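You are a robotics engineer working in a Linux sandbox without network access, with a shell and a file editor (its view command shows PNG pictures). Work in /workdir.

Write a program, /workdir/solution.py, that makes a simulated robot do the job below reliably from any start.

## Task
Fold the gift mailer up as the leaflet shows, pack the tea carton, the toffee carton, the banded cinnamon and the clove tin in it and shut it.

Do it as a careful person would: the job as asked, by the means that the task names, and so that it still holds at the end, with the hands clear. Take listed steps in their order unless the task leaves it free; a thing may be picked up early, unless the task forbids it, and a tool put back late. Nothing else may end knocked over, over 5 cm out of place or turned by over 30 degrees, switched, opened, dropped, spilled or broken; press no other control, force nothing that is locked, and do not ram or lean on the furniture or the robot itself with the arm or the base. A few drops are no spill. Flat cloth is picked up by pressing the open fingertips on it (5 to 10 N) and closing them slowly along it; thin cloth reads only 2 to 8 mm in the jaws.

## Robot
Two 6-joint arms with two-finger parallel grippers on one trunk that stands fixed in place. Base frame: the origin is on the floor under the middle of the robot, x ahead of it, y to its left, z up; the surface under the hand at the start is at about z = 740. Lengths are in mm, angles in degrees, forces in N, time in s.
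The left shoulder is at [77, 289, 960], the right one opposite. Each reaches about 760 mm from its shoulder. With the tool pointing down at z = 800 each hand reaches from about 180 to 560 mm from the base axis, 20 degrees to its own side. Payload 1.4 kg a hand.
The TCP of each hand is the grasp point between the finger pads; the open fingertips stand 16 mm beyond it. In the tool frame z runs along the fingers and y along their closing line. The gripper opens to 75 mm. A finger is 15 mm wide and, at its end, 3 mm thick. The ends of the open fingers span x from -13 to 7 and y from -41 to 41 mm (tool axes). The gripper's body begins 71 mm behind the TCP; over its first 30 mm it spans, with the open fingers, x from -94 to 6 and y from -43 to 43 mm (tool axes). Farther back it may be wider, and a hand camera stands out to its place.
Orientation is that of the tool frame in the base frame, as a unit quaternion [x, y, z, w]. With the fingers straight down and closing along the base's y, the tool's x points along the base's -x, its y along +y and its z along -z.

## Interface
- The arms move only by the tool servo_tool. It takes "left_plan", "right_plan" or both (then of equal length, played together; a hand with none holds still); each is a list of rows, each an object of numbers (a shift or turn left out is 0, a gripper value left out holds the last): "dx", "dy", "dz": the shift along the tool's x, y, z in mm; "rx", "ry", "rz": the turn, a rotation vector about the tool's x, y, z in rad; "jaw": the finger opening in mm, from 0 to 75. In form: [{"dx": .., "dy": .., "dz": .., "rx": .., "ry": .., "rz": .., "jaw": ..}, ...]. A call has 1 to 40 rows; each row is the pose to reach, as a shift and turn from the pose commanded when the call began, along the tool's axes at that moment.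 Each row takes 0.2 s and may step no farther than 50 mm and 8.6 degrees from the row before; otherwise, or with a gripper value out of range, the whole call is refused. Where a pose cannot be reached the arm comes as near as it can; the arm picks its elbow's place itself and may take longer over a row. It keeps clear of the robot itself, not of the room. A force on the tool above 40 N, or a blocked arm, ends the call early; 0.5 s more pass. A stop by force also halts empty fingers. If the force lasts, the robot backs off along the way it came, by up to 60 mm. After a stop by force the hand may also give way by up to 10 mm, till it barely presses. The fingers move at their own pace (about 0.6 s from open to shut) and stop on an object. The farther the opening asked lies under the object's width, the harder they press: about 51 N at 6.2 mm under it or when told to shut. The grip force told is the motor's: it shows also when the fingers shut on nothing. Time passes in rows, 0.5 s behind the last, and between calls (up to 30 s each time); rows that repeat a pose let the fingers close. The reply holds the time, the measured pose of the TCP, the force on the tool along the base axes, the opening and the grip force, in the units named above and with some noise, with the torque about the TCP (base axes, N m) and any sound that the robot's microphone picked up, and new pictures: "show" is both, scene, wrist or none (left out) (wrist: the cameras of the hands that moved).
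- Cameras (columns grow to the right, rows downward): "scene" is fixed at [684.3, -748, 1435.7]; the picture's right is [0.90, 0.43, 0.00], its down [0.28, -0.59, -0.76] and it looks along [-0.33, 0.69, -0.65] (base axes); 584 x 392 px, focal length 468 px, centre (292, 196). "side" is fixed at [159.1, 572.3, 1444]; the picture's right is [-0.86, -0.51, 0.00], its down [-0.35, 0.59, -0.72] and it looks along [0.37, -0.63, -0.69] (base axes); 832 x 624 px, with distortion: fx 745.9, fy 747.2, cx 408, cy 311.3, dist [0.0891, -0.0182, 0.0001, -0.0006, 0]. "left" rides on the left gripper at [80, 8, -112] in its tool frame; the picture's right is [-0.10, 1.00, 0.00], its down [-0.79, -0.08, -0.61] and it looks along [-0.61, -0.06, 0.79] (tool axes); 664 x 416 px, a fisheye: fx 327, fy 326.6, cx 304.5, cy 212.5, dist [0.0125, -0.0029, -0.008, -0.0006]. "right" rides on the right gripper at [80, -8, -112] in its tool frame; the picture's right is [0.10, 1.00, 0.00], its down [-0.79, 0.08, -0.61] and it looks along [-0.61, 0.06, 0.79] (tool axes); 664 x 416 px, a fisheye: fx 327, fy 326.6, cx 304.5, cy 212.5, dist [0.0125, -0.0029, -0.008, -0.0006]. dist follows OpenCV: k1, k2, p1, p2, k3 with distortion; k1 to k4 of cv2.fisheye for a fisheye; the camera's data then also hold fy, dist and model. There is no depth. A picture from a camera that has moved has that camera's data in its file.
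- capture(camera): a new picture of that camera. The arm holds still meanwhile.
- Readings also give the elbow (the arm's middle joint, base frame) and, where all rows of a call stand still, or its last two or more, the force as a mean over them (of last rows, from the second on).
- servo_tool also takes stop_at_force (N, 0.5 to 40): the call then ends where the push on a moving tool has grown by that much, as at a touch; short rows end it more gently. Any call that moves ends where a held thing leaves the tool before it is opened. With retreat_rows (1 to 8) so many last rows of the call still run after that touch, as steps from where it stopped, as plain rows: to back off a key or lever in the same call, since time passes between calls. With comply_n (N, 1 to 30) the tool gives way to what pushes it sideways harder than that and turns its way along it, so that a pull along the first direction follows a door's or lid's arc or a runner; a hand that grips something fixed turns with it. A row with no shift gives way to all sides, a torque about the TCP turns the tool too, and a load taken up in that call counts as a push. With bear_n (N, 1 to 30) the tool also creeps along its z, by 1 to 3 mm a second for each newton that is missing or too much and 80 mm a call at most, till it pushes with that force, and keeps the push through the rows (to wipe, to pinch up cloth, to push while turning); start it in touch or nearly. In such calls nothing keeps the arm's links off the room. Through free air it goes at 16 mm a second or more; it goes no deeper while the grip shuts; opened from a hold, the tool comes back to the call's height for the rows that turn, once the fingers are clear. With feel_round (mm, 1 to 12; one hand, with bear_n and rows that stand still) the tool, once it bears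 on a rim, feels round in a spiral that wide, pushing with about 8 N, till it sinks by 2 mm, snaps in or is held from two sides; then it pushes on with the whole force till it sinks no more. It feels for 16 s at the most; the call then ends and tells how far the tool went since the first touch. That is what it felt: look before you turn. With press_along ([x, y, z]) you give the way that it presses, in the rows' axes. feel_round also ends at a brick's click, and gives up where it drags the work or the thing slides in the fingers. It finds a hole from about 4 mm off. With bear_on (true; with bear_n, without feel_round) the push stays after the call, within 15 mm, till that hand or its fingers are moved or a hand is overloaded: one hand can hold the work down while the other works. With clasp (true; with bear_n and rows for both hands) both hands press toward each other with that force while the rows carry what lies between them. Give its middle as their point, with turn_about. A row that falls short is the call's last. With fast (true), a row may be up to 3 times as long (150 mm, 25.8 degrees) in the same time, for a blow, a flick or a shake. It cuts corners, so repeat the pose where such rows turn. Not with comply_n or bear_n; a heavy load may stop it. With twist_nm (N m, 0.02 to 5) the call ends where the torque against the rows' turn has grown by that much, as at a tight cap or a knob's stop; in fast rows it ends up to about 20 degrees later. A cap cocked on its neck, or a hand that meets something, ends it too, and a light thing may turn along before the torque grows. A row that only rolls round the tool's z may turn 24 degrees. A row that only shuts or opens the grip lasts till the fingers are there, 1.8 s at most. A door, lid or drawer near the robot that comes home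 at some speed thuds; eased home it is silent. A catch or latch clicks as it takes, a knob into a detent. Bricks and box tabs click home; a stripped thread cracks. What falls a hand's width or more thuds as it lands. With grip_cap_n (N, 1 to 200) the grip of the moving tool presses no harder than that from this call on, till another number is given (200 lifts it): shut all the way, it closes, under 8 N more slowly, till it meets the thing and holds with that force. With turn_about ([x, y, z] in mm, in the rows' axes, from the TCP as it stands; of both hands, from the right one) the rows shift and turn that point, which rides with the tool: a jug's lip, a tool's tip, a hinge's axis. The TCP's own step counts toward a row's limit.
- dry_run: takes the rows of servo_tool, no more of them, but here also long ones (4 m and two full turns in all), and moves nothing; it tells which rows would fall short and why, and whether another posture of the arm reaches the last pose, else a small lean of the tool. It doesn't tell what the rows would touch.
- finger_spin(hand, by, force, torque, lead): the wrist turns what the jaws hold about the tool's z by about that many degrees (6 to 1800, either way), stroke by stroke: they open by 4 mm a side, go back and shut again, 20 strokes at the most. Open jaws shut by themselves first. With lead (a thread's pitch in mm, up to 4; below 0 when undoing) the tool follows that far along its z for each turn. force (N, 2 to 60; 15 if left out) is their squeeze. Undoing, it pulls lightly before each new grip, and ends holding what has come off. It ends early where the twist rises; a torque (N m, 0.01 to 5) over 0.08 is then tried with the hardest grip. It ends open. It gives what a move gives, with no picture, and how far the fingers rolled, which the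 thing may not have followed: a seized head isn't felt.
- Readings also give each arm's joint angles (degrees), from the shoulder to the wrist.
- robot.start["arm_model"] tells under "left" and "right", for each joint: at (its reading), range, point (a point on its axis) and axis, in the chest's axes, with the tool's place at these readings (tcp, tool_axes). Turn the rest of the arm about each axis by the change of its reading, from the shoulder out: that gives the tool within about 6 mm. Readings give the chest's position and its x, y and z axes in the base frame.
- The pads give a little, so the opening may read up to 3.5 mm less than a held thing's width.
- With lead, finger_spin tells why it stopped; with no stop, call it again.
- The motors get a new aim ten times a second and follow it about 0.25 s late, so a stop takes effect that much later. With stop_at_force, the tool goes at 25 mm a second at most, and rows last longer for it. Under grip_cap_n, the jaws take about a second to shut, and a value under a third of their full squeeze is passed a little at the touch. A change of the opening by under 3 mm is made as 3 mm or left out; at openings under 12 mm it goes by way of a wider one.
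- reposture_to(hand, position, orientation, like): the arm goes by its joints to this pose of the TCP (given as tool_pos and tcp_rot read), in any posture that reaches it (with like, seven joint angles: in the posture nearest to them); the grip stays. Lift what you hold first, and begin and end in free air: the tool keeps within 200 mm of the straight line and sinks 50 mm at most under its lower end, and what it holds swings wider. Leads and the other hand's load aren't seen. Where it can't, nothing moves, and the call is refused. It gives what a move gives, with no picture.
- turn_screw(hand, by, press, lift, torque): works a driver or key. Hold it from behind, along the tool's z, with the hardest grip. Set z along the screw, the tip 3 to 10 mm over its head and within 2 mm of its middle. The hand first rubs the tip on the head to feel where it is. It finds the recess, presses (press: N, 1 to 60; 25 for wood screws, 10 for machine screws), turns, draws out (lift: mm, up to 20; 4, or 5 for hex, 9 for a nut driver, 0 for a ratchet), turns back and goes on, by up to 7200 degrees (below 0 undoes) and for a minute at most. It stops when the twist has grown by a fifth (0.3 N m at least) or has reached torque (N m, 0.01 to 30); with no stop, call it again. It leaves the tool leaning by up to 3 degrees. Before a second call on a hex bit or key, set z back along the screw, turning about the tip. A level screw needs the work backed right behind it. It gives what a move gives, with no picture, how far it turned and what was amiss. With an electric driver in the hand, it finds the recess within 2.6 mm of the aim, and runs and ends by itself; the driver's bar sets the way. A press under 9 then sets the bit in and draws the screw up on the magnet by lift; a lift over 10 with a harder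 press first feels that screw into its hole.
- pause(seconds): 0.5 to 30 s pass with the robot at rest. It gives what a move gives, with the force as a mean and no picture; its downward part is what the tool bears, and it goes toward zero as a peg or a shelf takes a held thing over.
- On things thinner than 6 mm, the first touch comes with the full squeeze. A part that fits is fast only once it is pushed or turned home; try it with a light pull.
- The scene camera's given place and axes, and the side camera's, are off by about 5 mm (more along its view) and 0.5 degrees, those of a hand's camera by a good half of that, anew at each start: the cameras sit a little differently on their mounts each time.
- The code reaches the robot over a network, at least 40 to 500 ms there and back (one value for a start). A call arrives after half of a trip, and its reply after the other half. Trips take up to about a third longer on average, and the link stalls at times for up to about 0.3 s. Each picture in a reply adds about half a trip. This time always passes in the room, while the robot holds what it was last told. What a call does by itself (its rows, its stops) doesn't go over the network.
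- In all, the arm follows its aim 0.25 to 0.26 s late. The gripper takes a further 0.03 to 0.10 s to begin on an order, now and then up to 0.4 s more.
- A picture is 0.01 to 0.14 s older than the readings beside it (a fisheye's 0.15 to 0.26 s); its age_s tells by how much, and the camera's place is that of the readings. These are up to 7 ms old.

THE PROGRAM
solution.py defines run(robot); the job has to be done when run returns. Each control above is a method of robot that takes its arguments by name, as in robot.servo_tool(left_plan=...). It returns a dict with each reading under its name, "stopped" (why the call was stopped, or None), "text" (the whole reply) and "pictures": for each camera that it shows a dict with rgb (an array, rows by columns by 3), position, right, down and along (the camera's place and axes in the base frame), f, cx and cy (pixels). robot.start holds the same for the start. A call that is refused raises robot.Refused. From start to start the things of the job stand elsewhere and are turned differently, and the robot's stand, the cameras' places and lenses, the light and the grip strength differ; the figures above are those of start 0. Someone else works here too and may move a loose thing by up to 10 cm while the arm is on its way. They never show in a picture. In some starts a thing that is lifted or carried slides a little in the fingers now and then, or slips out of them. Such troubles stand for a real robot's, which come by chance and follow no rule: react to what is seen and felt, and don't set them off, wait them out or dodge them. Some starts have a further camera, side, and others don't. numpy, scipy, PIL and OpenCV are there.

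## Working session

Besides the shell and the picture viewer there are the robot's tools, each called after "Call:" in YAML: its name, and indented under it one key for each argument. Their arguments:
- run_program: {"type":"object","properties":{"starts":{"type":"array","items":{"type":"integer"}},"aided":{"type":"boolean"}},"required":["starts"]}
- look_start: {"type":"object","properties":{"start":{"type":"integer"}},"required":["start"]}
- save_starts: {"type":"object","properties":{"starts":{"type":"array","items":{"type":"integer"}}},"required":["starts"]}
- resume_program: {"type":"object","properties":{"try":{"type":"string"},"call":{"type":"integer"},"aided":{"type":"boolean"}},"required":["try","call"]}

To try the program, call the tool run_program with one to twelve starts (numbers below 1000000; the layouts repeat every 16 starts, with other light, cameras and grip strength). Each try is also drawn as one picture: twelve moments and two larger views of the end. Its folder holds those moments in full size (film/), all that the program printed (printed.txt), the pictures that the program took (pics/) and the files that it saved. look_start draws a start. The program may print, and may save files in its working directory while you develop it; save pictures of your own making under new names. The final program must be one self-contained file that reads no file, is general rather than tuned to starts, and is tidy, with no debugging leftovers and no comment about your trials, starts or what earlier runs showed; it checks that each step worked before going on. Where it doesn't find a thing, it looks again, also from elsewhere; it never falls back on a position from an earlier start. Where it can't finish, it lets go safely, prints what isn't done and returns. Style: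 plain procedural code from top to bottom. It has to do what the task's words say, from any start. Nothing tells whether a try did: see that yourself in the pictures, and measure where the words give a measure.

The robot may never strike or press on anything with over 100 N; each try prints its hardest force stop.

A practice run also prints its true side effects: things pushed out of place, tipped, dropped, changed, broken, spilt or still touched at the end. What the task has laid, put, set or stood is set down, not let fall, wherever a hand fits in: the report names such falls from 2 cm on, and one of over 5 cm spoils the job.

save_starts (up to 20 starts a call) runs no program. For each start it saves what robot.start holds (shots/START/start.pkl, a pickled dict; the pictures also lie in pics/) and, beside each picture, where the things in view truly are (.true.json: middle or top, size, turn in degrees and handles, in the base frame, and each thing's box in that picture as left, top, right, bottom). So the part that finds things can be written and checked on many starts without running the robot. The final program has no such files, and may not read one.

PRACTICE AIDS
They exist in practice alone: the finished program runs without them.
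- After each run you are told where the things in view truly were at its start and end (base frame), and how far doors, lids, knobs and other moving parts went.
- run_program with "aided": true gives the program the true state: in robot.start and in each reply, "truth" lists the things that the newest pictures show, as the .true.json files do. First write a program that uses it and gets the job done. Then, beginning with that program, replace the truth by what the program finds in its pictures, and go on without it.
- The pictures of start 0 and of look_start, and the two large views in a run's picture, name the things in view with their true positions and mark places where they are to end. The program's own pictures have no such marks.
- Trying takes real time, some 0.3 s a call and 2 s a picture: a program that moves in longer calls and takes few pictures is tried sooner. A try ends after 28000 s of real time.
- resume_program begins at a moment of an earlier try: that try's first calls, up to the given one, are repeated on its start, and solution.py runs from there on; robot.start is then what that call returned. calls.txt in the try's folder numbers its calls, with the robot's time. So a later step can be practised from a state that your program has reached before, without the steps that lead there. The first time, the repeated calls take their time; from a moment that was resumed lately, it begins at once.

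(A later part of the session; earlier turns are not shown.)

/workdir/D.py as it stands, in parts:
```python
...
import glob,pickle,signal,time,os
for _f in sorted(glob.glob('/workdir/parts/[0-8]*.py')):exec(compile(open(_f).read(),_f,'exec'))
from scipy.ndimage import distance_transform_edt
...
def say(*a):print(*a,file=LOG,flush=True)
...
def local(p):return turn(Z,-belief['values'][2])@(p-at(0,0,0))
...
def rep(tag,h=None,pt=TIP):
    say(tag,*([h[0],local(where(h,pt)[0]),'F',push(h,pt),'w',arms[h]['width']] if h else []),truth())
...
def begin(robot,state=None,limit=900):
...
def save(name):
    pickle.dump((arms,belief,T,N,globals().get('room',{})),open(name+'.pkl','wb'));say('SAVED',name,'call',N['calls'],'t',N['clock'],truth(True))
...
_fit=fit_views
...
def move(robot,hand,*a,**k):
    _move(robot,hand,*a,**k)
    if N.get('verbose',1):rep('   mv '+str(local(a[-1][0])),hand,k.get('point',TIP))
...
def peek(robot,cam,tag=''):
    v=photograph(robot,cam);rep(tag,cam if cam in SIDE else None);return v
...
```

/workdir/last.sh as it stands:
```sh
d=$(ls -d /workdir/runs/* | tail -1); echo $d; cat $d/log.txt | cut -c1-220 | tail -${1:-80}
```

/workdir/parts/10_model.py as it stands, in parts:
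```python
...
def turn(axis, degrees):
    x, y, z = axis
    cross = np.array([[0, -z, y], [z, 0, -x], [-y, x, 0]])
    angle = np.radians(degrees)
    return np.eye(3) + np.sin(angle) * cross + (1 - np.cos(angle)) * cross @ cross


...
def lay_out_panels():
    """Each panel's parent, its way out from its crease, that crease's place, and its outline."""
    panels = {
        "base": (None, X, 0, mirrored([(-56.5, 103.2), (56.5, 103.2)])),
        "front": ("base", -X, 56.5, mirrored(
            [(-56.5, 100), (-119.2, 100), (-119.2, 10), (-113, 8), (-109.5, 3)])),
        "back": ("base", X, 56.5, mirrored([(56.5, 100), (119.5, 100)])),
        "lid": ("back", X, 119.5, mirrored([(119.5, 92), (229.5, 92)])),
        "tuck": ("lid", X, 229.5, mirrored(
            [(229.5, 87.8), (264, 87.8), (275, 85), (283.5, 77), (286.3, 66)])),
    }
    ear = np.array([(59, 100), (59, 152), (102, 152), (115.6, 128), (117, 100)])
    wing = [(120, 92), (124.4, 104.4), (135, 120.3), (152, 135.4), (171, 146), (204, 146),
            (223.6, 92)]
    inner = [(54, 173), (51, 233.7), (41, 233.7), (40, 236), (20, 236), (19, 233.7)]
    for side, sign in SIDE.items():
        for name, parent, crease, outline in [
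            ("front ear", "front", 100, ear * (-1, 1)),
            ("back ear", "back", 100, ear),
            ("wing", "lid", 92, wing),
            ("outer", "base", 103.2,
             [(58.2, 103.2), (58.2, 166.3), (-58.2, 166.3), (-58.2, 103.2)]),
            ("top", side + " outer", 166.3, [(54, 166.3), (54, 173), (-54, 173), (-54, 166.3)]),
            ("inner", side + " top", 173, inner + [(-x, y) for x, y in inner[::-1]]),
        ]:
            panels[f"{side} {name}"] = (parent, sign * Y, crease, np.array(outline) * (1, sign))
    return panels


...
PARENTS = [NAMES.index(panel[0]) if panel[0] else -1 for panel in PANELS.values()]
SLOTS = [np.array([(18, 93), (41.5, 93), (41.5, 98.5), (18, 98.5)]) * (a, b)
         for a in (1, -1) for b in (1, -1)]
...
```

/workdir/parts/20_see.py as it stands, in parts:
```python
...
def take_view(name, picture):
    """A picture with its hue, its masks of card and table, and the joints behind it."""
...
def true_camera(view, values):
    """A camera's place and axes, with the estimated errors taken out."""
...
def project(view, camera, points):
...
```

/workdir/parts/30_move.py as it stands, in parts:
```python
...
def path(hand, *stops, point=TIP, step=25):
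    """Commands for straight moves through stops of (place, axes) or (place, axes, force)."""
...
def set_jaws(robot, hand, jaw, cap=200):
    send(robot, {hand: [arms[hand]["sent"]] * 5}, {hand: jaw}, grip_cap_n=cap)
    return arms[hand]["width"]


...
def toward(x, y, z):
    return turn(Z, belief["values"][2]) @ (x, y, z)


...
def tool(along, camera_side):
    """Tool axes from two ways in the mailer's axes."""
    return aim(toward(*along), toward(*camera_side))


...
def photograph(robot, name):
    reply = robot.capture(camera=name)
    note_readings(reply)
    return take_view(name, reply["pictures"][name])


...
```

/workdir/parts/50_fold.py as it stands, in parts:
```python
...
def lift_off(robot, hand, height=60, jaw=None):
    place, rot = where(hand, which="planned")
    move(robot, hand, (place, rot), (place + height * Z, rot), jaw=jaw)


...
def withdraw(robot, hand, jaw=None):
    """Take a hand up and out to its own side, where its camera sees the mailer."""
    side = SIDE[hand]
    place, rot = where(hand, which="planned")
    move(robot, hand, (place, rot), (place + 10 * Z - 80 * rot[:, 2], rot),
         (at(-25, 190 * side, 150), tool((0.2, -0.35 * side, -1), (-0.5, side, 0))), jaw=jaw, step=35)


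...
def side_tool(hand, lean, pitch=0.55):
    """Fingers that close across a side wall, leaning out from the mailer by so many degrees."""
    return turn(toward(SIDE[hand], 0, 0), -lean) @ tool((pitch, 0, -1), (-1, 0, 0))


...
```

```bash
cd /workdir && cat > solution.py <<'E'
import sys; sys.path.insert(0,'/workdir')
from D import *
def run(robot):
    robot=begin(robot,'054_start4/g',limit=900);N['verbose']=0
    try:
        h='right'
        set_jaws(robot,h,35);withdraw(robot,h)
        R=tool((.3,.2,-1),(0,-1,0));P=at(-3,-98,68)
        move(robot,h,(P+40*Z,R),(P+8*Z,R),jaw=0);peek(robot,'scene');peek(robot,h)
        move(robot,h,(P,R),(P,R,-4*Z),step=4);rep('4',h)
        for f in (8,12,16,20,25):
            move(robot,h,(P-Z,R,-f*Z));r=robot.capture(camera='scene');rep(f,h)
        say(r['text'],list(r))
        move(robot,h,(P,R),(P+40*Z,R));peek(robot,'scene');peek(robot,'left');peek(robot,'side')
    except Trouble as e:say('TROUBLE',e)
E
```

```text
(no output)
```

Call:
resume_program:
  try: "054_start4"
  call: 167
  aided: true

```text
start 4: the program ran to its end; ended at 445 s after 20 calls; force stops 0; side effects: gift front is still touched; picture: runs/055_start4/film.png
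truly, at the start (base frame, mm): gift mailer middle [456.0, -7.0, 741.0], turned -88.0 degrees; tea carton middle [565.0, 373.0, 750.0], turned 68.0 degrees; gift mailer inside top [460.0, -7.0, 743.0], turned -88.0 degrees; toffee carton middle [311.0, 275.0, 749.0], turned 109.0 degrees; banded cinnamon middle [339.0, -291.0, 749.0], turned 128.0 degrees; clove tin middle [448.0, -308.0, 749.0], turned 89.0 degrees; gift mailer left front ear middle [364.0, 114.0, 741.0], turned to -0.0 degrees (shut 90.0, open 0.0); gift mailer left inner wall middle [447.0, 197.0, 741.0], turned to 0.0 degrees (shut 90.0, open 0.0); gift mailer left wall top middle [449.0, 163.0, 741.0], turned to 0.0 degrees (shut 90.0, open 0.0); gift mailer right front ear middle [375.0, -135.0, 741.0], turned to -0.0 degrees (shut 90.0, open 0.0); gift mailer left outer wall middle [450.0, 128.0, 741.0], turned to -0.0 degrees (shut 90.0, open 0.0); gift mailer front wall middle [368.0, -11.0, 741.0], turned to 0.0 degrees (shut 90.0, open 0.0); gift mailer right outer wall middle [462.0, -142.0, 741.0], turned to -0.0 degrees (shut 90.0, open 0.0); gift mailer right wall top middle [463.0, -176.0, 741.0], turned to 0.0 degrees (shut 90.0, open 0.0); gift mailer right inner wall middle [465.0, -211.0, 741.0], turned to 0.0 degrees (shut 90.0, open 0.0); gift mailer left back ear middle [537.0, 122.0, 741.0], turned to 0.0 degrees (shut 90.0, open 0.0)
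truly, at the end (base frame, mm): gift mailer middle [393.0, 0.0, 742.0], turned -85.0 degrees; tea carton middle [565.0, 373.0, 750.0], turned 68.0 degrees; gift mailer inside top [397.0, 0.0, 743.0], turned -85.0 degrees; toffee carton middle [311.0, 275.0, 749.0], turned 109.0 degrees; banded cinnamon middle [336.0, -284.0, 749.0], turned 131.0 degrees; clove tin middle [448.0, -308.0, 749.0], turned 89.0 degrees; gift mailer left front ear middle [354.0, 96.0, 771.0], turned to 92.6 degrees (shut 90.0, open 0.0); gift mailer right wall top middle [401.0, -100.0, 806.0], turned to 69.7 degrees (shut 90.0, open 0.0); gift mailer front wall middle [337.0, -5.0, 773.0], turned to 90.8 degrees (shut 90.0, open 0.0); gift mailer right lid wing middle [461.0, -110.0, 860.0], turned to -0.1 degrees (shut 90.0, open 0.0); gift mailer right inner wall middle [401.0, -96.0, 776.0], turned to 108.4 degrees (shut 90.0, open 0.0); gift mailer right outer wall middle [401.0, -103.0, 773.0], turned to 89.8 degrees (shut 90.0, open 0.0); gift mailer right back ear middle [433.0, -97.0, 772.0], turned to 89.5 degrees (shut 90.0, open 0.0); gift mailer left back ear middle [417.0, 103.0, 772.0], turned to 86.9 degrees (shut 90.0, open 0.0); gift mailer left outer wall middle [382.0, 134.0, 742.0], turned to 0.1 degrees (shut 90.0, open 0.0); gift mailer lid middle [451.0, 5.0, 860.0], turned to 0.9 degrees (shut 90.0, open 0.0)
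truly, parts that move: gift mailer left front ear turns from 90 (shut) to 0 (open) degrees: -0 at the start, -0 to 92.6 on the way, 92.6 at the end; gift mailer left inner wall turns from 90 (shut) to 0 (open) degrees: 0 at the start, 0 to 0 on the way, 0 at the end; gift mailer left wall top turns from 90 (shut) to 0 (open) degrees: 0 at the start, 0 to 1.2 on the way, 1.2 at the end; gift mailer right front ear turns from 90 (shut) to 0 (open) degrees: -0 at the start, -0 to 94.6 on the way, 89.5 at the end; gift mailer left outer wall turns from 90 (shut) to 0 (open) degrees: -0 at the start, -0 to 0.1 on the way, 0.1 at the end; gift mailer front wall turns from 90 (shut) to 0 (open) degrees: 0 at the start, 0 to 90.8 on the way, 90.8 at the end; gift mailer right outer wall turns from 90 (shut) to 0 (open) degrees: -0 at the start, -0 to 90.4 on the way, 89.8 at the end; gift mailer right wall top turns from 90 (shut) to 0 (open) degrees: 0 at the start, 0 to 98.3 on the way, 69.7 at the end
```

```bash
cd /workdir && ./last.sh 44 | sed 's/front=9. back=8. lfe=9. lbe=87 li=13? //'
```

```text
/workdir/runs/055_start4
 [393 0 5] rfe=90 rbe=90 ro=90 rt=69 ri=109
 r [ -3.  -97.4  75.2] F [ 0.7  0.1 -1.7] w 0.0 [393 0 5] rfe=90 rbe=90 ro=90 rt=69 ri=109
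4 r [ -3.2 -97.7  68.2] F [ 1. -0. -6.] w 0.0 [393 0 5] rfe=90 rbe=90 ro=90 rt=70 ri=109
8 r [ -4.3 -97.5  67.9] F [ 1.  -0.  -9.9] w 0.0 [393 0 5] rfe=90 rbe=90 ro=90 rt=70 ri=108
12 r [ -4.9 -97.   67.3] F [  0.9  -0.1 -13.8] w 0.0 [393 0 5] rfe=90 rbe=90 ro=90 rt=70 ri=108
16 r [ -5.6 -97.5  67. ] F [  1.   -0.1 -18. ] w 0.0 [393 0 5] rfe=90 rbe=90 ro=90 rt=70 ri=108
20 r [ -8.5 -99.3  64.4] F [  0.4  -0.1 -20.6] w 0.0 [393 0 5] rfe=90 rbe=90 ro=90 rt=70 ri=108
25 r [ -11.5 -100.    60.5] F [ -0.1  -0.3 -24.4] w 0.0 [393 0 5] rfe=90 rbe=90 ro=90 rt=70 ri=108
taken ['stopped', 'text', 'taken', 'truth', 'pictures']
 [393 0 5] rfe=90 rbe=90 ro=90 rt=70 ri=108
 l [-56.4  47.8  41.1] F [  0.1  -0.4 -13.9] w 2.7 [393 0 5] rfe=90 rbe=90 ro=90 rt=70 ri=108
 [393 0 5] rfe=90? rbe=90 ro=90 rt=70 ri=108
```

```bash
cd /workdir && ls runs/055_start4/pics | tail -8; python - <<'E'
import cv2,glob,numpy as np
fs=sorted(glob.glob('/workdir/runs/055_start4/pics/*.png'))
l=cv2.imread([f for f in fs if 'left' in f][-1]);s=cv2.imread([f for f in fs if 'side' in f][-1]);r=cv2.imread([f for f in fs if 'right' in f][-1])
g=lambda im:(255*(im/255.)**.6).astype(np.uint8)
cv2.imwrite('/tmp/g.png',np.vstack([np.hstack([g(l),g(r)]),np.hstack([cv2.resize(g(s),(664,498)),np.zeros((498,664,3),np.uint8)])]))
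E
```

```text
224_scene.json
224_scene.png
226_scene.json
226_scene.png
227_left.json
227_left.png
228_side.json
228_side.png
```

View /tmp/g.png

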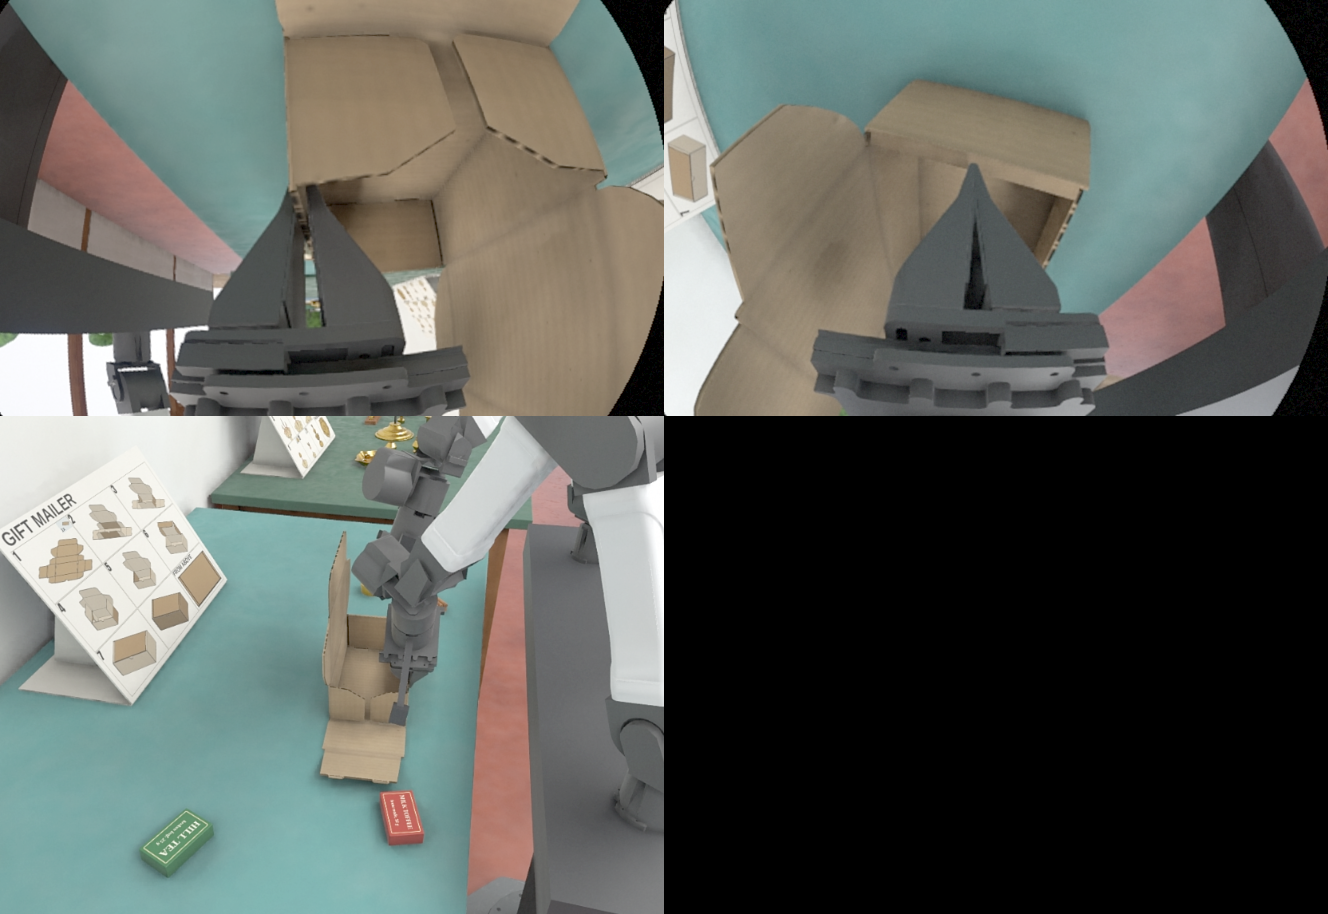

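```bash
cd /workdir && python - <<'E'
import cv2,glob,numpy as np
fs=sorted(glob.glob('/workdir/runs/055_start4/pics/*.png'))
l=cv2.imread([f for f in fs if 'left' in f][-1]);s=cv2.imread([f for f in fs if 'side' in f][-1]);r=cv2.imread([f for f in fs if 'right' in f][-1])
g=lambda im:np.clip(255*(im/150.)**.6,0,255).astype(np.uint8)
a=cv2.resize(g(l[180:280,310:460]),(750,500),interpolation=cv2.INTER_CUBIC)
b=cv2.resize(g(s[240:340,395:505]),(550,500),interpolation=cv2.INTER_CUBIC)
cv2.imwrite('/tmp/g.png',np.hstack([a,b]))
E
```

```text
(no output)
```

View /tmp/g.png

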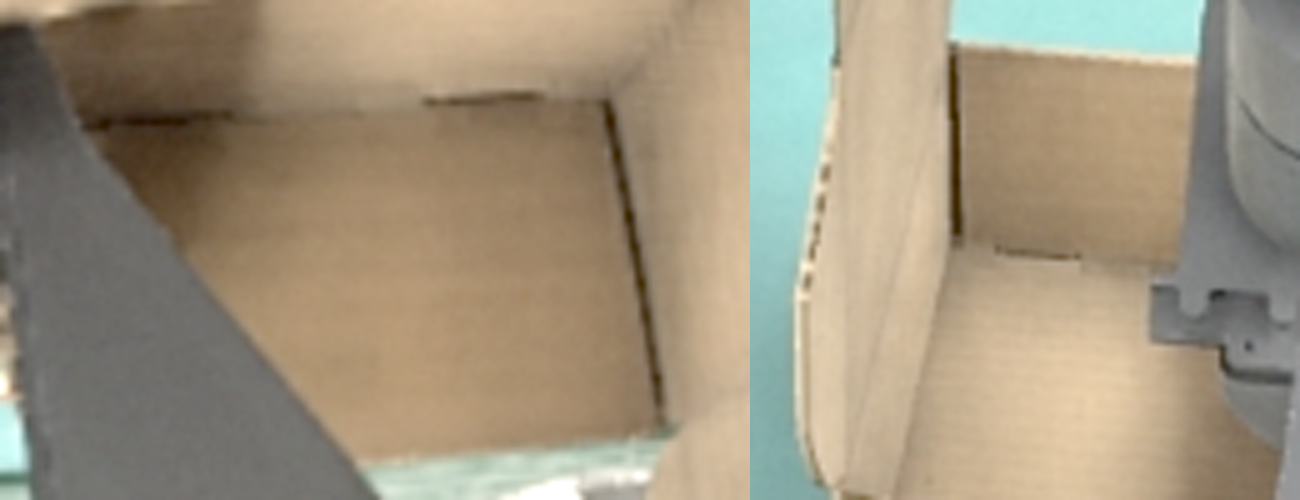

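```bash
cd /workdir && ls runs/021_start4/pics | grep png | head -20; python - <<'E'
import cv2,glob,numpy as np
fs=sorted(glob.glob('/workdir/runs/021_start4/pics/*.png'))
fs=[f for f in fs if 'left' in f or 'right' in f][:8]
g=lambda im:(255*(im/255.)**.7).astype(np.uint8)
ims=[g(cv2.imread(f)) for f in fs]
cv2.imwrite('/tmp/g.png',np.vstack([np.hstack(ims[i:i+2]) for i in (2,4)]))
E
```

```text
000_left.png
000_right.png
000_scene.png
000_side.png
002_left.png
003_right.png
005_left.png
006_right.png
013_left.png
014_right.png
018_right.png
029_right.png
043_right.png
044_left.png
046_scene.png
```

View /tmp/g.png

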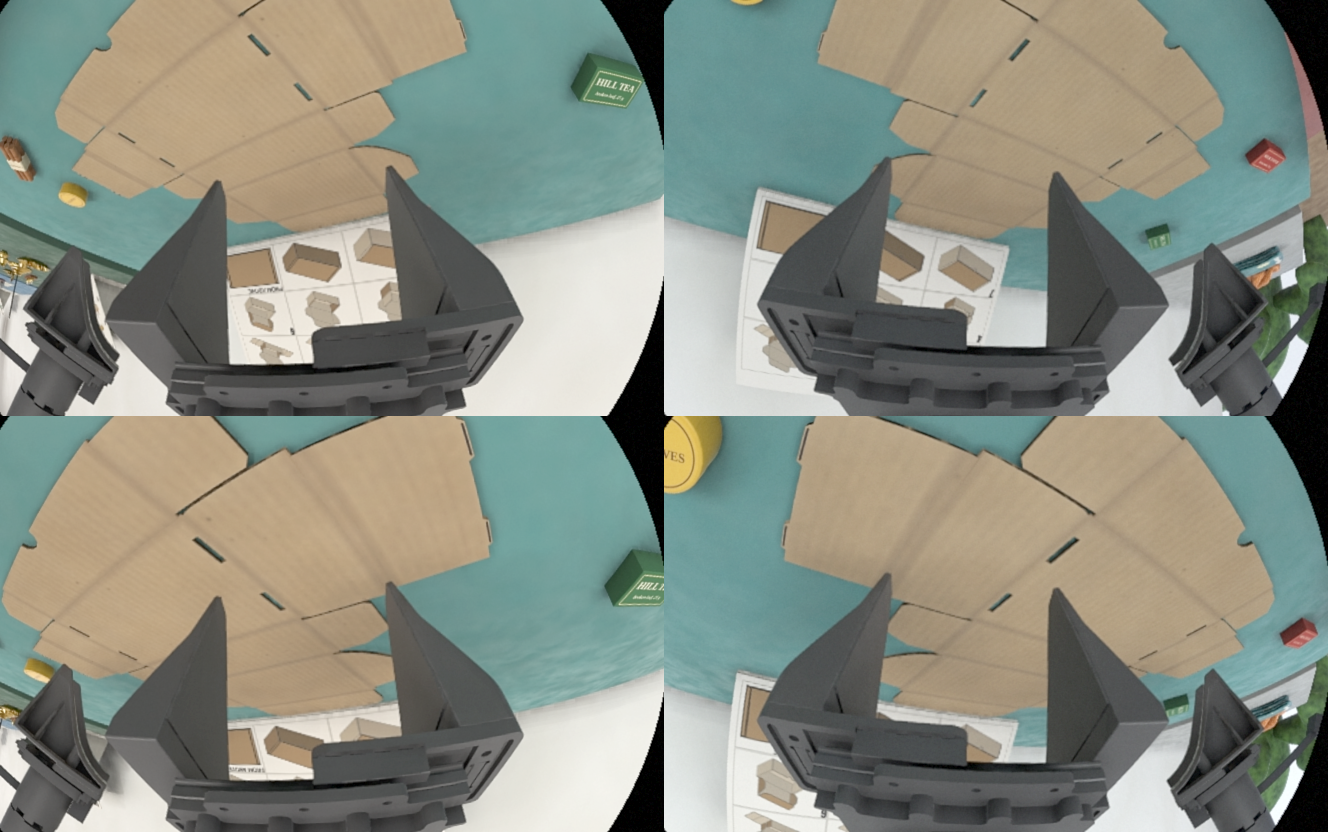

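```bash
cd /workdir && python - <<'E'
import cv2,glob,numpy as np
g=lambda im:(255*(im/255.)**.7).astype(np.uint8)
a=g(cv2.imread('runs/021_start4/pics/005_left.png'));b=g(cv2.imread('runs/021_start4/pics/006_right.png'))
z=lambda im,x,y:cv2.resize(im[y:y+75,x:x+65],None,fx=7,fy=7,interpolation=cv2.INTER_CUBIC)
cv2.imwrite('/tmp/g.png',np.hstack([z(a,450,80),z(b,105,0),z(a,178,95)]))
E
```

```text
(no output)
```

View /tmp/g.png

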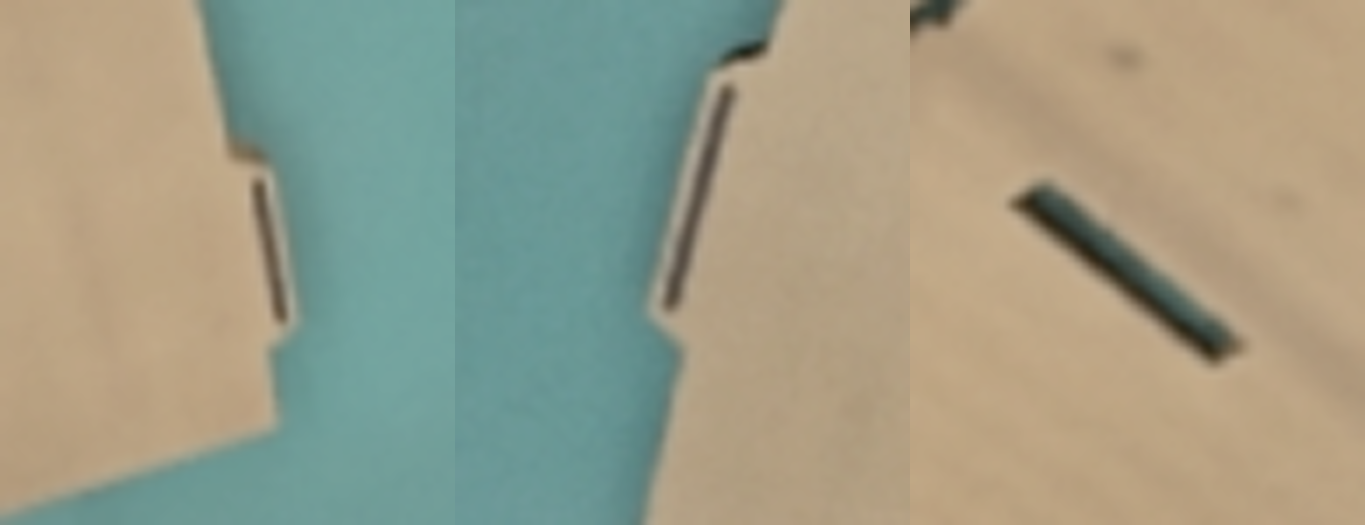

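```bash
cd /workdir && ls runs/021_start4/*.pk | head -8; cat > /tmp/t6.py <<'E'
import sys;sys.path.insert(0,'/workdir')
from F import *
out=[]
for n,s in ((3,1),(4,-1)):
    v,st=pickle.load(open(f'/workdir/runs/021_start4/v00{n}.pk','rb'));b,a,t=pickle.loads(st);belief.update(b);arms.update(a)
    w=take_view(v['name'],v);w.update({k:v[k] for k in('read','joints')});D._fit([w],(6,4,3,3))
    cam=true_camera(w,belief['values']);print(w['name'],local(cam[0]))
    row=[]
    for v0 in (90,226):
        uu,vv=np.meshgrid(np.arange(-48,48,.125),np.arange(v0,v0+16,.125))
        P=at(0,0,CARD)+np.stack([uu,vv*s,0*uu],-1)@turn(Z,belief['values'][2]).T
        px=project(w,cam,P).astype(np.float32);im=cv2.remap(v['rgb'] if v['rgb'].dtype==np.uint8 else v['rgb'].astype(np.uint8),px[...,0],px[...,1],cv2.INTER_CUBIC)[...,::-1]
        im=cv2.resize((255*(im/255.)**.7).astype(np.uint8),None,fx=1.7,fy=1.7)
        for k in range(0,16,2):cv2.line(im,(0,int(k*13.6)),(25,int(k*13.6)),(0,0,255));cv2.line(im,(640,int(k*13.6)),(665,int(k*13.6)),(0,0,255));cv2.putText(im,str(v0+k),(28,int(k*13.6)+4),0,.4,(0,0,255))
        out.append(im)
        prof=im[:,int((48+30)*13.6)-40:int((48+30)*13.6)+40].mean(1);print(v0,[(v0+k/2,*np.int32(prof[int(k*6.8)][[2,1]]).tolist()) for k in range(2,28)])
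cv2.imwrite('/tmp/g.png',np.vstack(out))
E
python /tmp/t6.py
```

```text
runs/021_start4/v001.pk
runs/021_start4/v002.pk
runs/021_start4/v003.pk
runs/021_start4/v004.pk
runs/021_start4/v005.pk
runs/021_start4/v006.pk
runs/021_start4/v007.pk
runs/021_start4/v008.pk
left [-108.8  212.   122.8]
90 [(91.0, 186, 162), (91.5, 187, 163), (92.0, 187, 164), (92.5, 186, 164), (93.0, 182, 162), (93.5, 172, 152), (94.0, 151, 134), (94.5, 122, 108), (95.0, 91, 81), (95.5, 72, 69), (96.0, 67, 74), (96.5, 76, 92), (97.0, 89, 108), (97.5, 102, 120), (98.0, 114, 128), (98.5, 131, 138), (99.0, 149, 147), (99.5, 163, 154), (100.0, 170, 154), (100.5, 171, 153), (101.0, 171, 150), (101.5, 170, 149), (102.0, 170, 148), (102.5, 170, 148), (103.0, 171, 148), (103.5, 172, 149)]
226 [(227.0, 188, 164), (227.5, 188, 164), (228.0, 188, 164), (228.5, 187, 164), (229.0, 187, 163), (229.5, 187, 162), (230.0, 187, 162), (230.5, 187, 162), (231.0, 188, 164), (231.5, 189, 164), (232.0, 189, 165), (232.5, 190, 165), (233.0, 191, 167), (233.5, 192, 169), (234.0, 187, 167), (234.5, 154, 136), (235.0, 110, 93), (235.5, 122, 111), (236.0, 155, 151), (236.5, 143, 150), (237.0, 112, 135), (237.5, 102, 137), (238.0, 103, 142), (238.5, 104, 145), (239.0, 105, 147), (239.5, 108, 150)]
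right [-110.7 -209.9  122.4]
90 [(91.0, 176, 158), (91.5, 176, 158), (92.0, 178, 160), (92.5, 180, 161), (93.0, 180, 162), (93.5, 175, 158), (94.0, 162, 147), (94.5, 140, 128), (95.0, 110, 100), (95.5, 80, 74), (96.0, 53, 54), (96.5, 47, 58), (97.0, 60, 77), (97.5, 77, 97), (98.0, 91, 110), (98.5, 108, 122), (99.0, 126, 134), (99.5, 144, 144), (100.0, 157, 150), (100.5, 163, 152), (101.0, 165, 150), (101.5, 165, 148), (102.0, 164, 146), (102.5, 164, 145), (103.0, 162, 145), (103.5, 161, 143)]
226 [(227.0, 171, 153), (227.5, 171, 153), (228.0, 171, 153), (228.5, 171, 153), (229.0, 171, 153), (229.5, 171, 153), (230.0, 172, 154), (230.5, 173, 155), (231.0, 173, 155), (231.5, 173, 155), (232.0, 174, 156), (232.5, 176, 158), (233.0, 178, 160), (233.5, 178, 161), (234.0, 171, 155), (234.5, 131, 118), (235.0, 99, 89), (235.5, 125, 122), (236.0, 147, 152), (236.5, 131, 147), (237.0, 110, 140), (237.5, 102, 141), (238.0, 102, 145), (238.5, 104, 147), (239.0, 105, 148), (239.5, 107, 150)]
```

View /tmp/g.png

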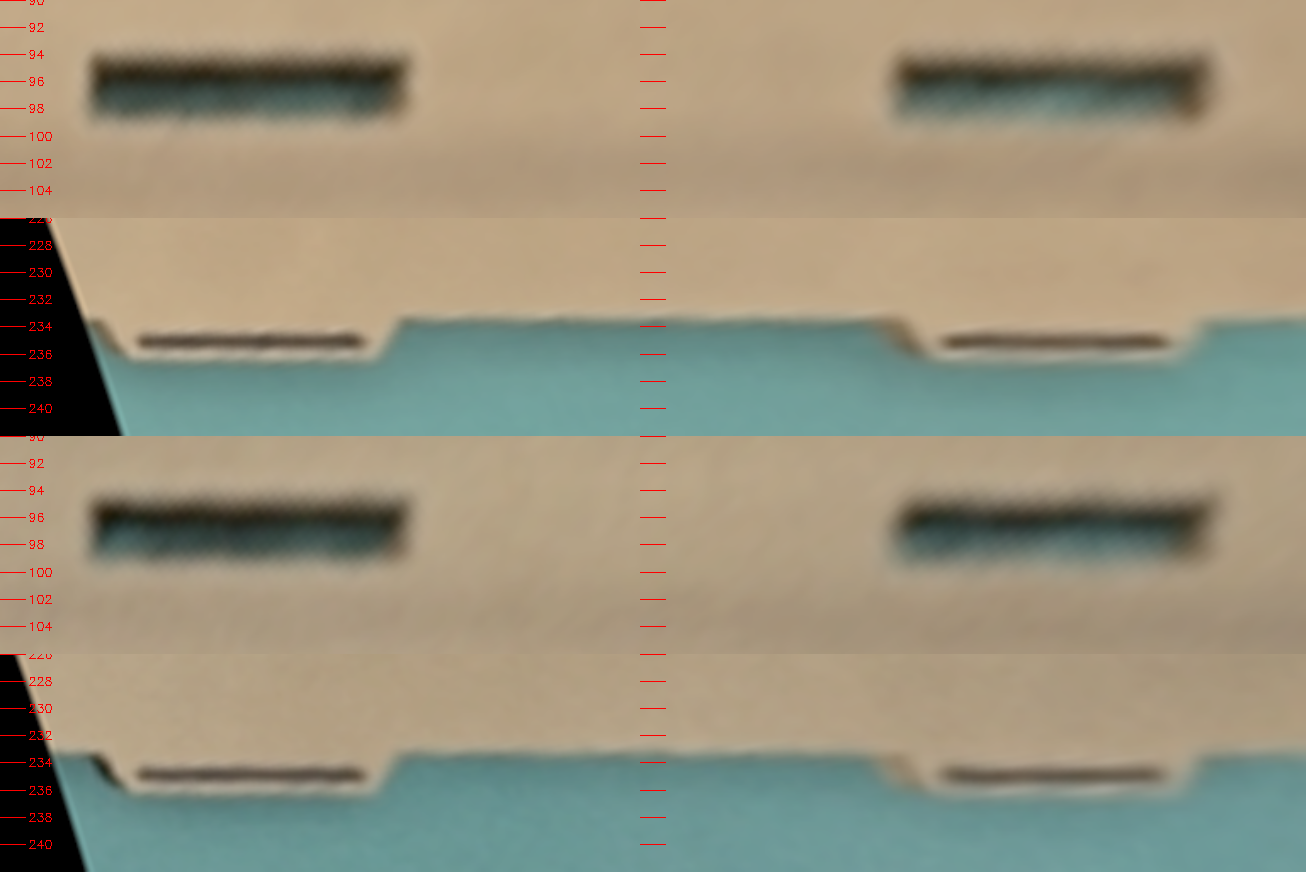

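```bash
cd /workdir && sed -i 's/(18, 93), (41.5, 93), (41.5, 98.5), (18, 98.5)/(18.3, 94.3), (41.7, 94.3), (41.7, 98.7), (18.3, 98.7)/; s/(41, 233.7), (40, 236), (20, 236), (19, 233.7)/(41, 233.7), (39, 236.5), (21, 236.5), (19, 233.7)/' parts/10_model.py && cat > solution.py <<'E'
import sys; sys.path.insert(0,'/workdir')
from D import *
def run(robot):
    robot=begin(robot,'054_start4/g',limit=900);N['verbose']=0
    try:
        h='right';c=np.array([4,0,16]);R=side_tool(h,0);I=toward(0,1,0)
        for cap,z in ((15,18),(24,18)):
            set_jaws(robot,h,16);move(robot,h,(at(0,-100,z),R),point=c);peek(robot,'scene','open')
            set_jaws(robot,h,0,cap);peek(robot,'scene',f'cap {cap}')
            for f in (8,14,19,23,27):
                move(robot,h,(at(0,-100,z-2),R,I-f*Z),point=c);photograph(robot,'scene');rep(f,h,c)
            move(robot,h,(at(0,-100,z-6),R),point=c)
        set_jaws(robot,h,35);peek(robot,'scene')
    except Trouble as e:say('TROUBLE',e)
E
```

```text
(no output)
```

Call:
resume_program:
  try: "054_start4"
  call: 167
  aided: true

```text
start 4: the program ran to its end; ended at 458 s after 34 calls; force stops 0; side effects: gift front is still touched; picture: runs/056_start4/film.png
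truly, at the start (base frame, mm): gift mailer middle [456.0, -7.0, 741.0], turned -88.0 degrees; tea carton middle [565.0, 373.0, 750.0], turned 68.0 degrees; gift mailer inside top [460.0, -7.0, 743.0], turned -88.0 degrees; toffee carton middle [311.0, 275.0, 749.0], turned 109.0 degrees; banded cinnamon middle [339.0, -291.0, 749.0], turned 128.0 degrees; clove tin middle [448.0, -308.0, 749.0], turned 89.0 degrees; gift mailer left front ear middle [364.0, 114.0, 741.0], turned to -0.0 degrees (shut 90.0, open 0.0); gift mailer left inner wall middle [447.0, 197.0, 741.0], turned to 0.0 degrees (shut 90.0, open 0.0); gift mailer left wall top middle [449.0, 163.0, 741.0], turned to 0.0 degrees (shut 90.0, open 0.0); gift mailer right front ear middle [375.0, -135.0, 741.0], turned to -0.0 degrees (shut 90.0, open 0.0); gift mailer left outer wall middle [450.0, 128.0, 741.0], turned to -0.0 degrees (shut 90.0, open 0.0); gift mailer front wall middle [368.0, -11.0, 741.0], turned to 0.0 degrees (shut 90.0, open 0.0); gift mailer right outer wall middle [462.0, -142.0, 741.0], turned to -0.0 degrees (shut 90.0, open 0.0); gift mailer right wall top middle [463.0, -176.0, 741.0], turned to 0.0 degrees (shut 90.0, open 0.0); gift mailer right inner wall middle [465.0, -211.0, 741.0], turned to 0.0 degrees (shut 90.0, open 0.0); gift mailer left back ear middle [537.0, 122.0, 741.0], turned to 0.0 degrees (shut 90.0, open 0.0)
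truly, at the end (base frame, mm): gift mailer middle [393.0, -1.0, 742.0], turned -85.0 degrees; tea carton middle [565.0, 373.0, 750.0], turned 68.0 degrees; gift mailer inside top [397.0, 0.0, 743.0], turned -85.0 degrees; toffee carton middle [311.0, 275.0, 749.0], turned 109.0 degrees; banded cinnamon middle [336.0, -284.0, 749.0], turned 131.0 degrees; clove tin middle [448.0, -308.0, 749.0], turned 89.0 degrees; gift mailer right outer wall middle [401.0, -104.0, 773.0], turned to 89.7 degrees (shut 90.0, open 0.0); gift mailer right inner wall middle [401.0, -97.0, 775.0], turned to 103.9 degrees (shut 90.0, open 0.0); gift mailer right front ear middle [370.0, -103.0, 771.0], turned to 89.5 degrees (shut 90.0, open 0.0); gift mailer right wall top middle [401.0, -101.0, 805.0], turned to 75.2 degrees (shut 90.0, open 0.0); gift mailer right back ear middle [434.0, -98.0, 773.0], turned to 89.5 degrees (shut 90.0, open 0.0); gift mailer left front ear middle [354.0, 95.0, 771.0], turned to 92.6 degrees (shut 90.0, open 0.0); gift mailer front wall middle [337.0, -5.0, 773.0], turned to 90.8 degrees (shut 90.0, open 0.0); gift mailer left back ear middle [418.0, 103.0, 773.0], turned to 86.8 degrees (shut 90.0, open 0.0); gift mailer left outer wall middle [382.0, 134.0, 742.0], turned to 0.1 degrees (shut 90.0, open 0.0); gift mailer right lid wing middle [464.0, -111.0, 860.0], turned to -0.1 degrees (shut 90.0, open 0.0)
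truly, parts that move: gift mailer left front ear turns from 90 (shut) to 0 (open) degrees: -0 at the start, -0 to 92.6 on the way, 92.6 at the end; gift mailer left inner wall turns from 90 (shut) to 0 (open) degrees: 0 at the start, 0 to 0 on the way, 0 at the end; gift mailer left wall top turns from 90 (shut) to 0 (open) degrees: 0 at the start, 0 to 0 on the way, 0 at the end; gift mailer right front ear turns from 90 (shut) to 0 (open) degrees: -0 at the start, -0 to 89.6 on the way, 89.5 at the end; gift mailer left outer wall turns from 90 (shut) to 0 (open) degrees: -0 at the start, -0 to 0.1 on the way, 0.1 at the end; gift mailer front wall turns from 90 (shut) to 0 (open) degrees: 0 at the start, 0 to 90.9 on the way, 90.8 at the end; gift mailer right outer wall turns from 90 (shut) to 0 (open) degrees: -0 at the start, -0 to 90 on the way, 89.7 at the end; gift mailer right wall top turns from 90 (shut) to 0 (open) degrees: 0 at the start, 0 to 75.2 on the way, 75.2 at the end
```

```bash
cd /workdir && ./last.sh 44 | sed 's/front=9. back=8. lfe=9. lbe=87 li=13? //'
```

```text
/workdir/runs/056_start4
open [393 0 5] rfe=90 rbe=90 ro=90 rt=69 ri=109
cap 15 [393 -1 5] rfe=90 rbe=90 ro=90 rt=70 ri=110
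8 r [ -1.3 -98.9  18.3] F [  2.    1.  -11.7] w 8.8 [393 -1 5] rfe=90 rbe=90 ro=90 rt=70 ri=110
14 r [ -1.8 -98.8  18. ] F [  1.8   1.  -17.3] w 8.8 [393 -1 5] rfe=90 rbe=90 ro=90 rt=70 ri=110
19 r [ -2.8 -98.6  17.2] F [  1.7   1.  -22.2] w 8.8 [393 -1 5] rfe=90 rbe=90 ro=90 rt=70 ri=110
23 r [  -5.5 -101.8   13.1] F [  1.    0.9 -24.5] w 8.8 [393 -1 5] rfe=90 rbe=90 ro=90 rt=71 ri=109
27 r [  -8.4 -101.8   11.2] F [  0.5   0.8 -27.6] w 8.8 [393 -1 5] rfe=90 rbe=90 ro=90 rt=72 ri=108
open [393 -1 5] rfe=90 rbe=90 ro=90 rt=74 ri=105
cap 24 [393 -1 5] rfe=90 rbe=90 ro=90 rt=75 ri=106
8 r [ -1.3 -98.2  18.4] F [  2.    1.  -11.8] w 8.7 [393 -1 5] rfe=90 rbe=90 ro=90 rt=75 ri=106
14 r [ -2.5 -98.4  17.8] F [  1.9   1.  -17.5] w 8.7 [393 -1 5] rfe=90 rbe=90 ro=90 rt=75 ri=106
19 r [ -3.1 -98.8  17.1] F [  1.8   1.  -22.3] w 8.7 [393 -1 5] rfe=90 rbe=90 ro=90 rt=75 ri=106
23 r [  -7.3 -102.7   13.1] F [  0.9   0.9 -24.3] w 8.7 [393 -1 5] rfe=90 rbe=90 ro=90 rt=75 ri=106
27 r [  -9.3 -102.    11. ] F [  0.6   0.8 -27.7] w 8.7 [393 -1 5] rfe=90 rbe=90 ro=90 rt=75 ri=105
 [393 -1 5] rfe=90 rbe=90 ro=90 rt=75 ri=104
```

```bash
cd /workdir && cat > solution.py <<'E'
import sys; sys.path.insert(0,'/workdir')
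from D import *
def run(robot):
    robot=begin(robot,'054_start4/g',limit=900);N['verbose']=0
    try:
        h='right';c=np.array([4,0,16]);R=side_tool(h,0);I=toward(0,1,0)
        z=14
        set_jaws(robot,h,0,8);peek(robot,'scene',f'cap')
        for f in (8,14,19,23):
            move(robot,h,(at(0,-100,z-2),R,I-f*Z),point=c,settle=3);photograph(robot,'scene');rep(f,h,c)
        move(robot,h,(at(0,-100,z-4),R),point=c)
        set_jaws(robot,h,35);peek(robot,'scene');lift_off(robot,h,90);save('h')
        R=tool((.3,.2,-1),(0,-1,0));P=at(-3,-97,68)
        move(robot,h,(P+40*Z,R),(P+8*Z,R),jaw=0)
        move(robot,h,(P,R),(P,R,-4*Z),step=4);rep('4',h)
        for f in (8,12,16,20,25):
            move(robot,h,(P-Z,R,-f*Z));r=robot.capture(camera='scene');rep(f,h)
        move(robot,h,(P,R),(P+40*Z,R));peek(robot,'scene');peek(robot,'left')
    except Trouble as e:say('TROUBLE',e)
E
```

```text
(no output)
```

Call:
resume_program:
  try: "054_start4"
  call: 167
  aided: true

```text
start 4: the program ran to its end; ended at 457 s after 29 calls; force stops 0; side effects: gift front is still touched; picture: runs/057_start4/film.png
truly, at the start (base frame, mm): gift mailer middle [456.0, -7.0, 741.0], turned -88.0 degrees; tea carton middle [565.0, 373.0, 750.0], turned 68.0 degrees; gift mailer inside top [460.0, -7.0, 743.0], turned -88.0 degrees; toffee carton middle [311.0, 275.0, 749.0], turned 109.0 degrees; banded cinnamon middle [339.0, -291.0, 749.0], turned 128.0 degrees; clove tin middle [448.0, -308.0, 749.0], turned 89.0 degrees; gift mailer left front ear middle [364.0, 114.0, 741.0], turned to -0.0 degrees (shut 90.0, open 0.0); gift mailer left inner wall middle [447.0, 197.0, 741.0], turned to 0.0 degrees (shut 90.0, open 0.0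); gift mailer left wall top middle [449.0, 163.0, 741.0], turned to 0.0 degrees (shut 90.0, open 0.0); gift mailer right front ear middle [375.0, -135.0, 741.0], turned to -0.0 degrees (shut 90.0, open 0.0); gift mailer left outer wall middle [450.0, 128.0, 741.0], turned to -0.0 degrees (shut 90.0, open 0.0); gift mailer front wall middle [368.0, -11.0, 741.0], turned to 0.0 degrees (shut 90.0, open 0.0); gift mailer right outer wall middle [462.0, -142.0, 741.0], turned to -0.0 degrees (shut 90.0, open 0.0); gift mailer right wall top middle [463.0, -176.0, 741.0], turned to 0.0 degrees (shut 90.0, open 0.0); gift mailer right inner wall middle [465.0, -211.0, 741.0], turned to 0.0 degrees (shut 90.0, open 0.0); gift mailer left back ear middle [537.0, 122.0, 741.0], turned to 0.0 degrees (shut 90.0, open 0.0)
truly, at the end (base frame, mm): gift mailer middle [393.0, 0.0, 742.0], turned -85.0 degrees; tea carton middle [565.0, 373.0, 750.0], turned 68.0 degrees; gift mailer inside top [397.0, 0.0, 743.0], turned -85.0 degrees; toffee carton middle [311.0, 275.0, 749.0], turned 109.0 degrees; banded cinnamon middle [336.0, -284.0, 749.0], turned 131.0 degrees; clove tin middle [448.0, -308.0, 749.0], turned 89.0 degrees; gift mailer left front ear middle [354.0, 95.0, 771.0], turned to 92.6 degrees (shut 90.0, open 0.0); gift mailer right wall top middle [401.0, -100.0, 806.0], turned to 69.6 degrees (shut 90.0, open 0.0); gift mailer front wall middle [337.0, -5.0, 773.0], turned to 90.8 degrees (shut 90.0, open 0.0); gift mailer right lid wing middle [461.0, -111.0, 860.0], turned to -0.1 degrees (shut 90.0, open 0.0); gift mailer right inner wall middle [401.0, -96.0, 776.0], turned to 108.5 degrees (shut 90.0, open 0.0); gift mailer right outer wall middle [401.0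, -103.0, 773.0], turned to 89.8 degrees (shut 90.0, open 0.0); gift mailer right back ear middle [433.0, -98.0, 772.0], turned to 89.5 degrees (shut 90.0, open 0.0); gift mailer left back ear middle [417.0, 103.0, 772.0], turned to 86.8 degrees (shut 90.0, open 0.0); gift mailer left outer wall middle [382.0, 134.0, 742.0], turned to 0.1 degrees (shut 90.0, open 0.0); gift mailer lid middle [451.0, 4.0, 860.0], turned to 0.8 degrees (shut 90.0, open 0.0)
truly, parts that move: gift mailer left front ear turns from 90 (shut) to 0 (open) degrees: -0 at the start, -0 to 92.6 on the way, 92.6 at the end; gift mailer left inner wall turns from 90 (shut) to 0 (open) degrees: 0 at the start, 0 to 0 on the way, 0 at the end; gift mailer left wall top turns from 90 (shut) to 0 (open) degrees: 0 at the start, 0 to 0 on the way, 0 at the end; gift mailer right front ear turns from 90 (shut) to 0 (open) degrees: -0 at the start, -0 to 89.5 on the way, 89.5 at the end; gift mailer left outer wall turns from 90 (shut) to 0 (open) degrees: -0 at the start, -0 to 0.1 on the way, 0.1 at the end; gift mailer front wall turns from 90 (shut) to 0 (open) degrees: 0 at the start, 0 to 90.8 on the way, 90.8 at the end; gift mailer right outer wall turns from 90 (shut) to 0 (open) degrees: -0 at the start, -0 to 90 on the way, 89.8 at the end; gift mailer right wall top turns from 90 (shut) to 0 (open) degrees: 0 at the start, 0 to 70.8 on the way, 69.6 at the end
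```

```bash
cd /workdir && ./last.sh 44 | sed 's/front=9. back=8. lfe=9. lbe=87 li=13? //'
```

```text
/workdir/runs/057_start4
cap [393 0 5] rfe=90 rbe=90 ro=90 rt=71 ri=110
8 r [  1.6 -97.5  12.3] F [-0.5  0.6 -6.8] w 8.5 [393 0 5] rfe=90 rbe=90 ro=90 rt=71 ri=109
14 r [  0.6 -98.4  11.9] F [ -0.3   0.6 -12.9] w 8.5 [393 0 5] rfe=90 rbe=90 ro=90 rt=71 ri=109
19 r [ -1.  -99.8  10.5] F [ -0.4   0.7 -17.4] w 8.5 [393 0 5] rfe=90 rbe=90 ro=90 rt=71 ri=109
23 r [ -2.  -99.6  10.1] F [ -0.5   0.6 -21.2] w 8.5 [393 0 5] rfe=90 rbe=90 ro=90 rt=71 ri=109
 [393 0 5] rfe=90 rbe=90 ro=90 rt=69 ri=109
SAVED h call 181 t 440.8 [393 0 5][395.6  -1.9   4.2] front=91/90 back=88/90 lfe=93/93 lbe=87/87 lt=1?/2 li=13?/14 rfe=90/95 rbe=90/88 ro=90/-0 rt=69/1 ri=109/24
4 r [ -4.5 -95.3  69.4] F [ 1.3  0.1 -7.1] w 0.0 [393 0 5] rfe=90 rbe=90 ro=90 rt=70 ri=109
8 r [ -5.3 -95.8  68.3] F [  1.5   0.2 -11.2] w 0.0 [393 0 5] rfe=90 rbe=90 ro=90 rt=70 ri=109
12 r [ -5.7 -96.5  67.5] F [  1.3   0.1 -14.8] w 0.0 [393 0 5] rfe=90 rbe=90 ro=90 rt=70 ri=109
16 r [ -6.6 -96.2  67. ] F [  1.2   0.1 -18.7] w 0.0 [393 0 5] rfe=90 rbe=90 ro=90 rt=70 ri=108
20 r [ -9.5 -98.8  65.2] F [  1.    0.1 -21.9] w 0.0 [393 0 5] rfe=90 rbe=90 ro=90 rt=70 ri=108
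25 r [-11.7 -99.1  61.2] F [  0.3  -0.1 -25.7] w 0.0 [393 0 5] rfe=90 rbe=90 ro=90 rt=70 ri=108
 [393 0 5] rfe=90 rbe=90 ro=90 rt=70 ri=108
 l [-56.8  47.7  40.6] F [  0.1  -0.3 -13.7] w 2.7 [393 0 5] rfe=90 rbe=90 ro=90 rt=70 ri=108
```

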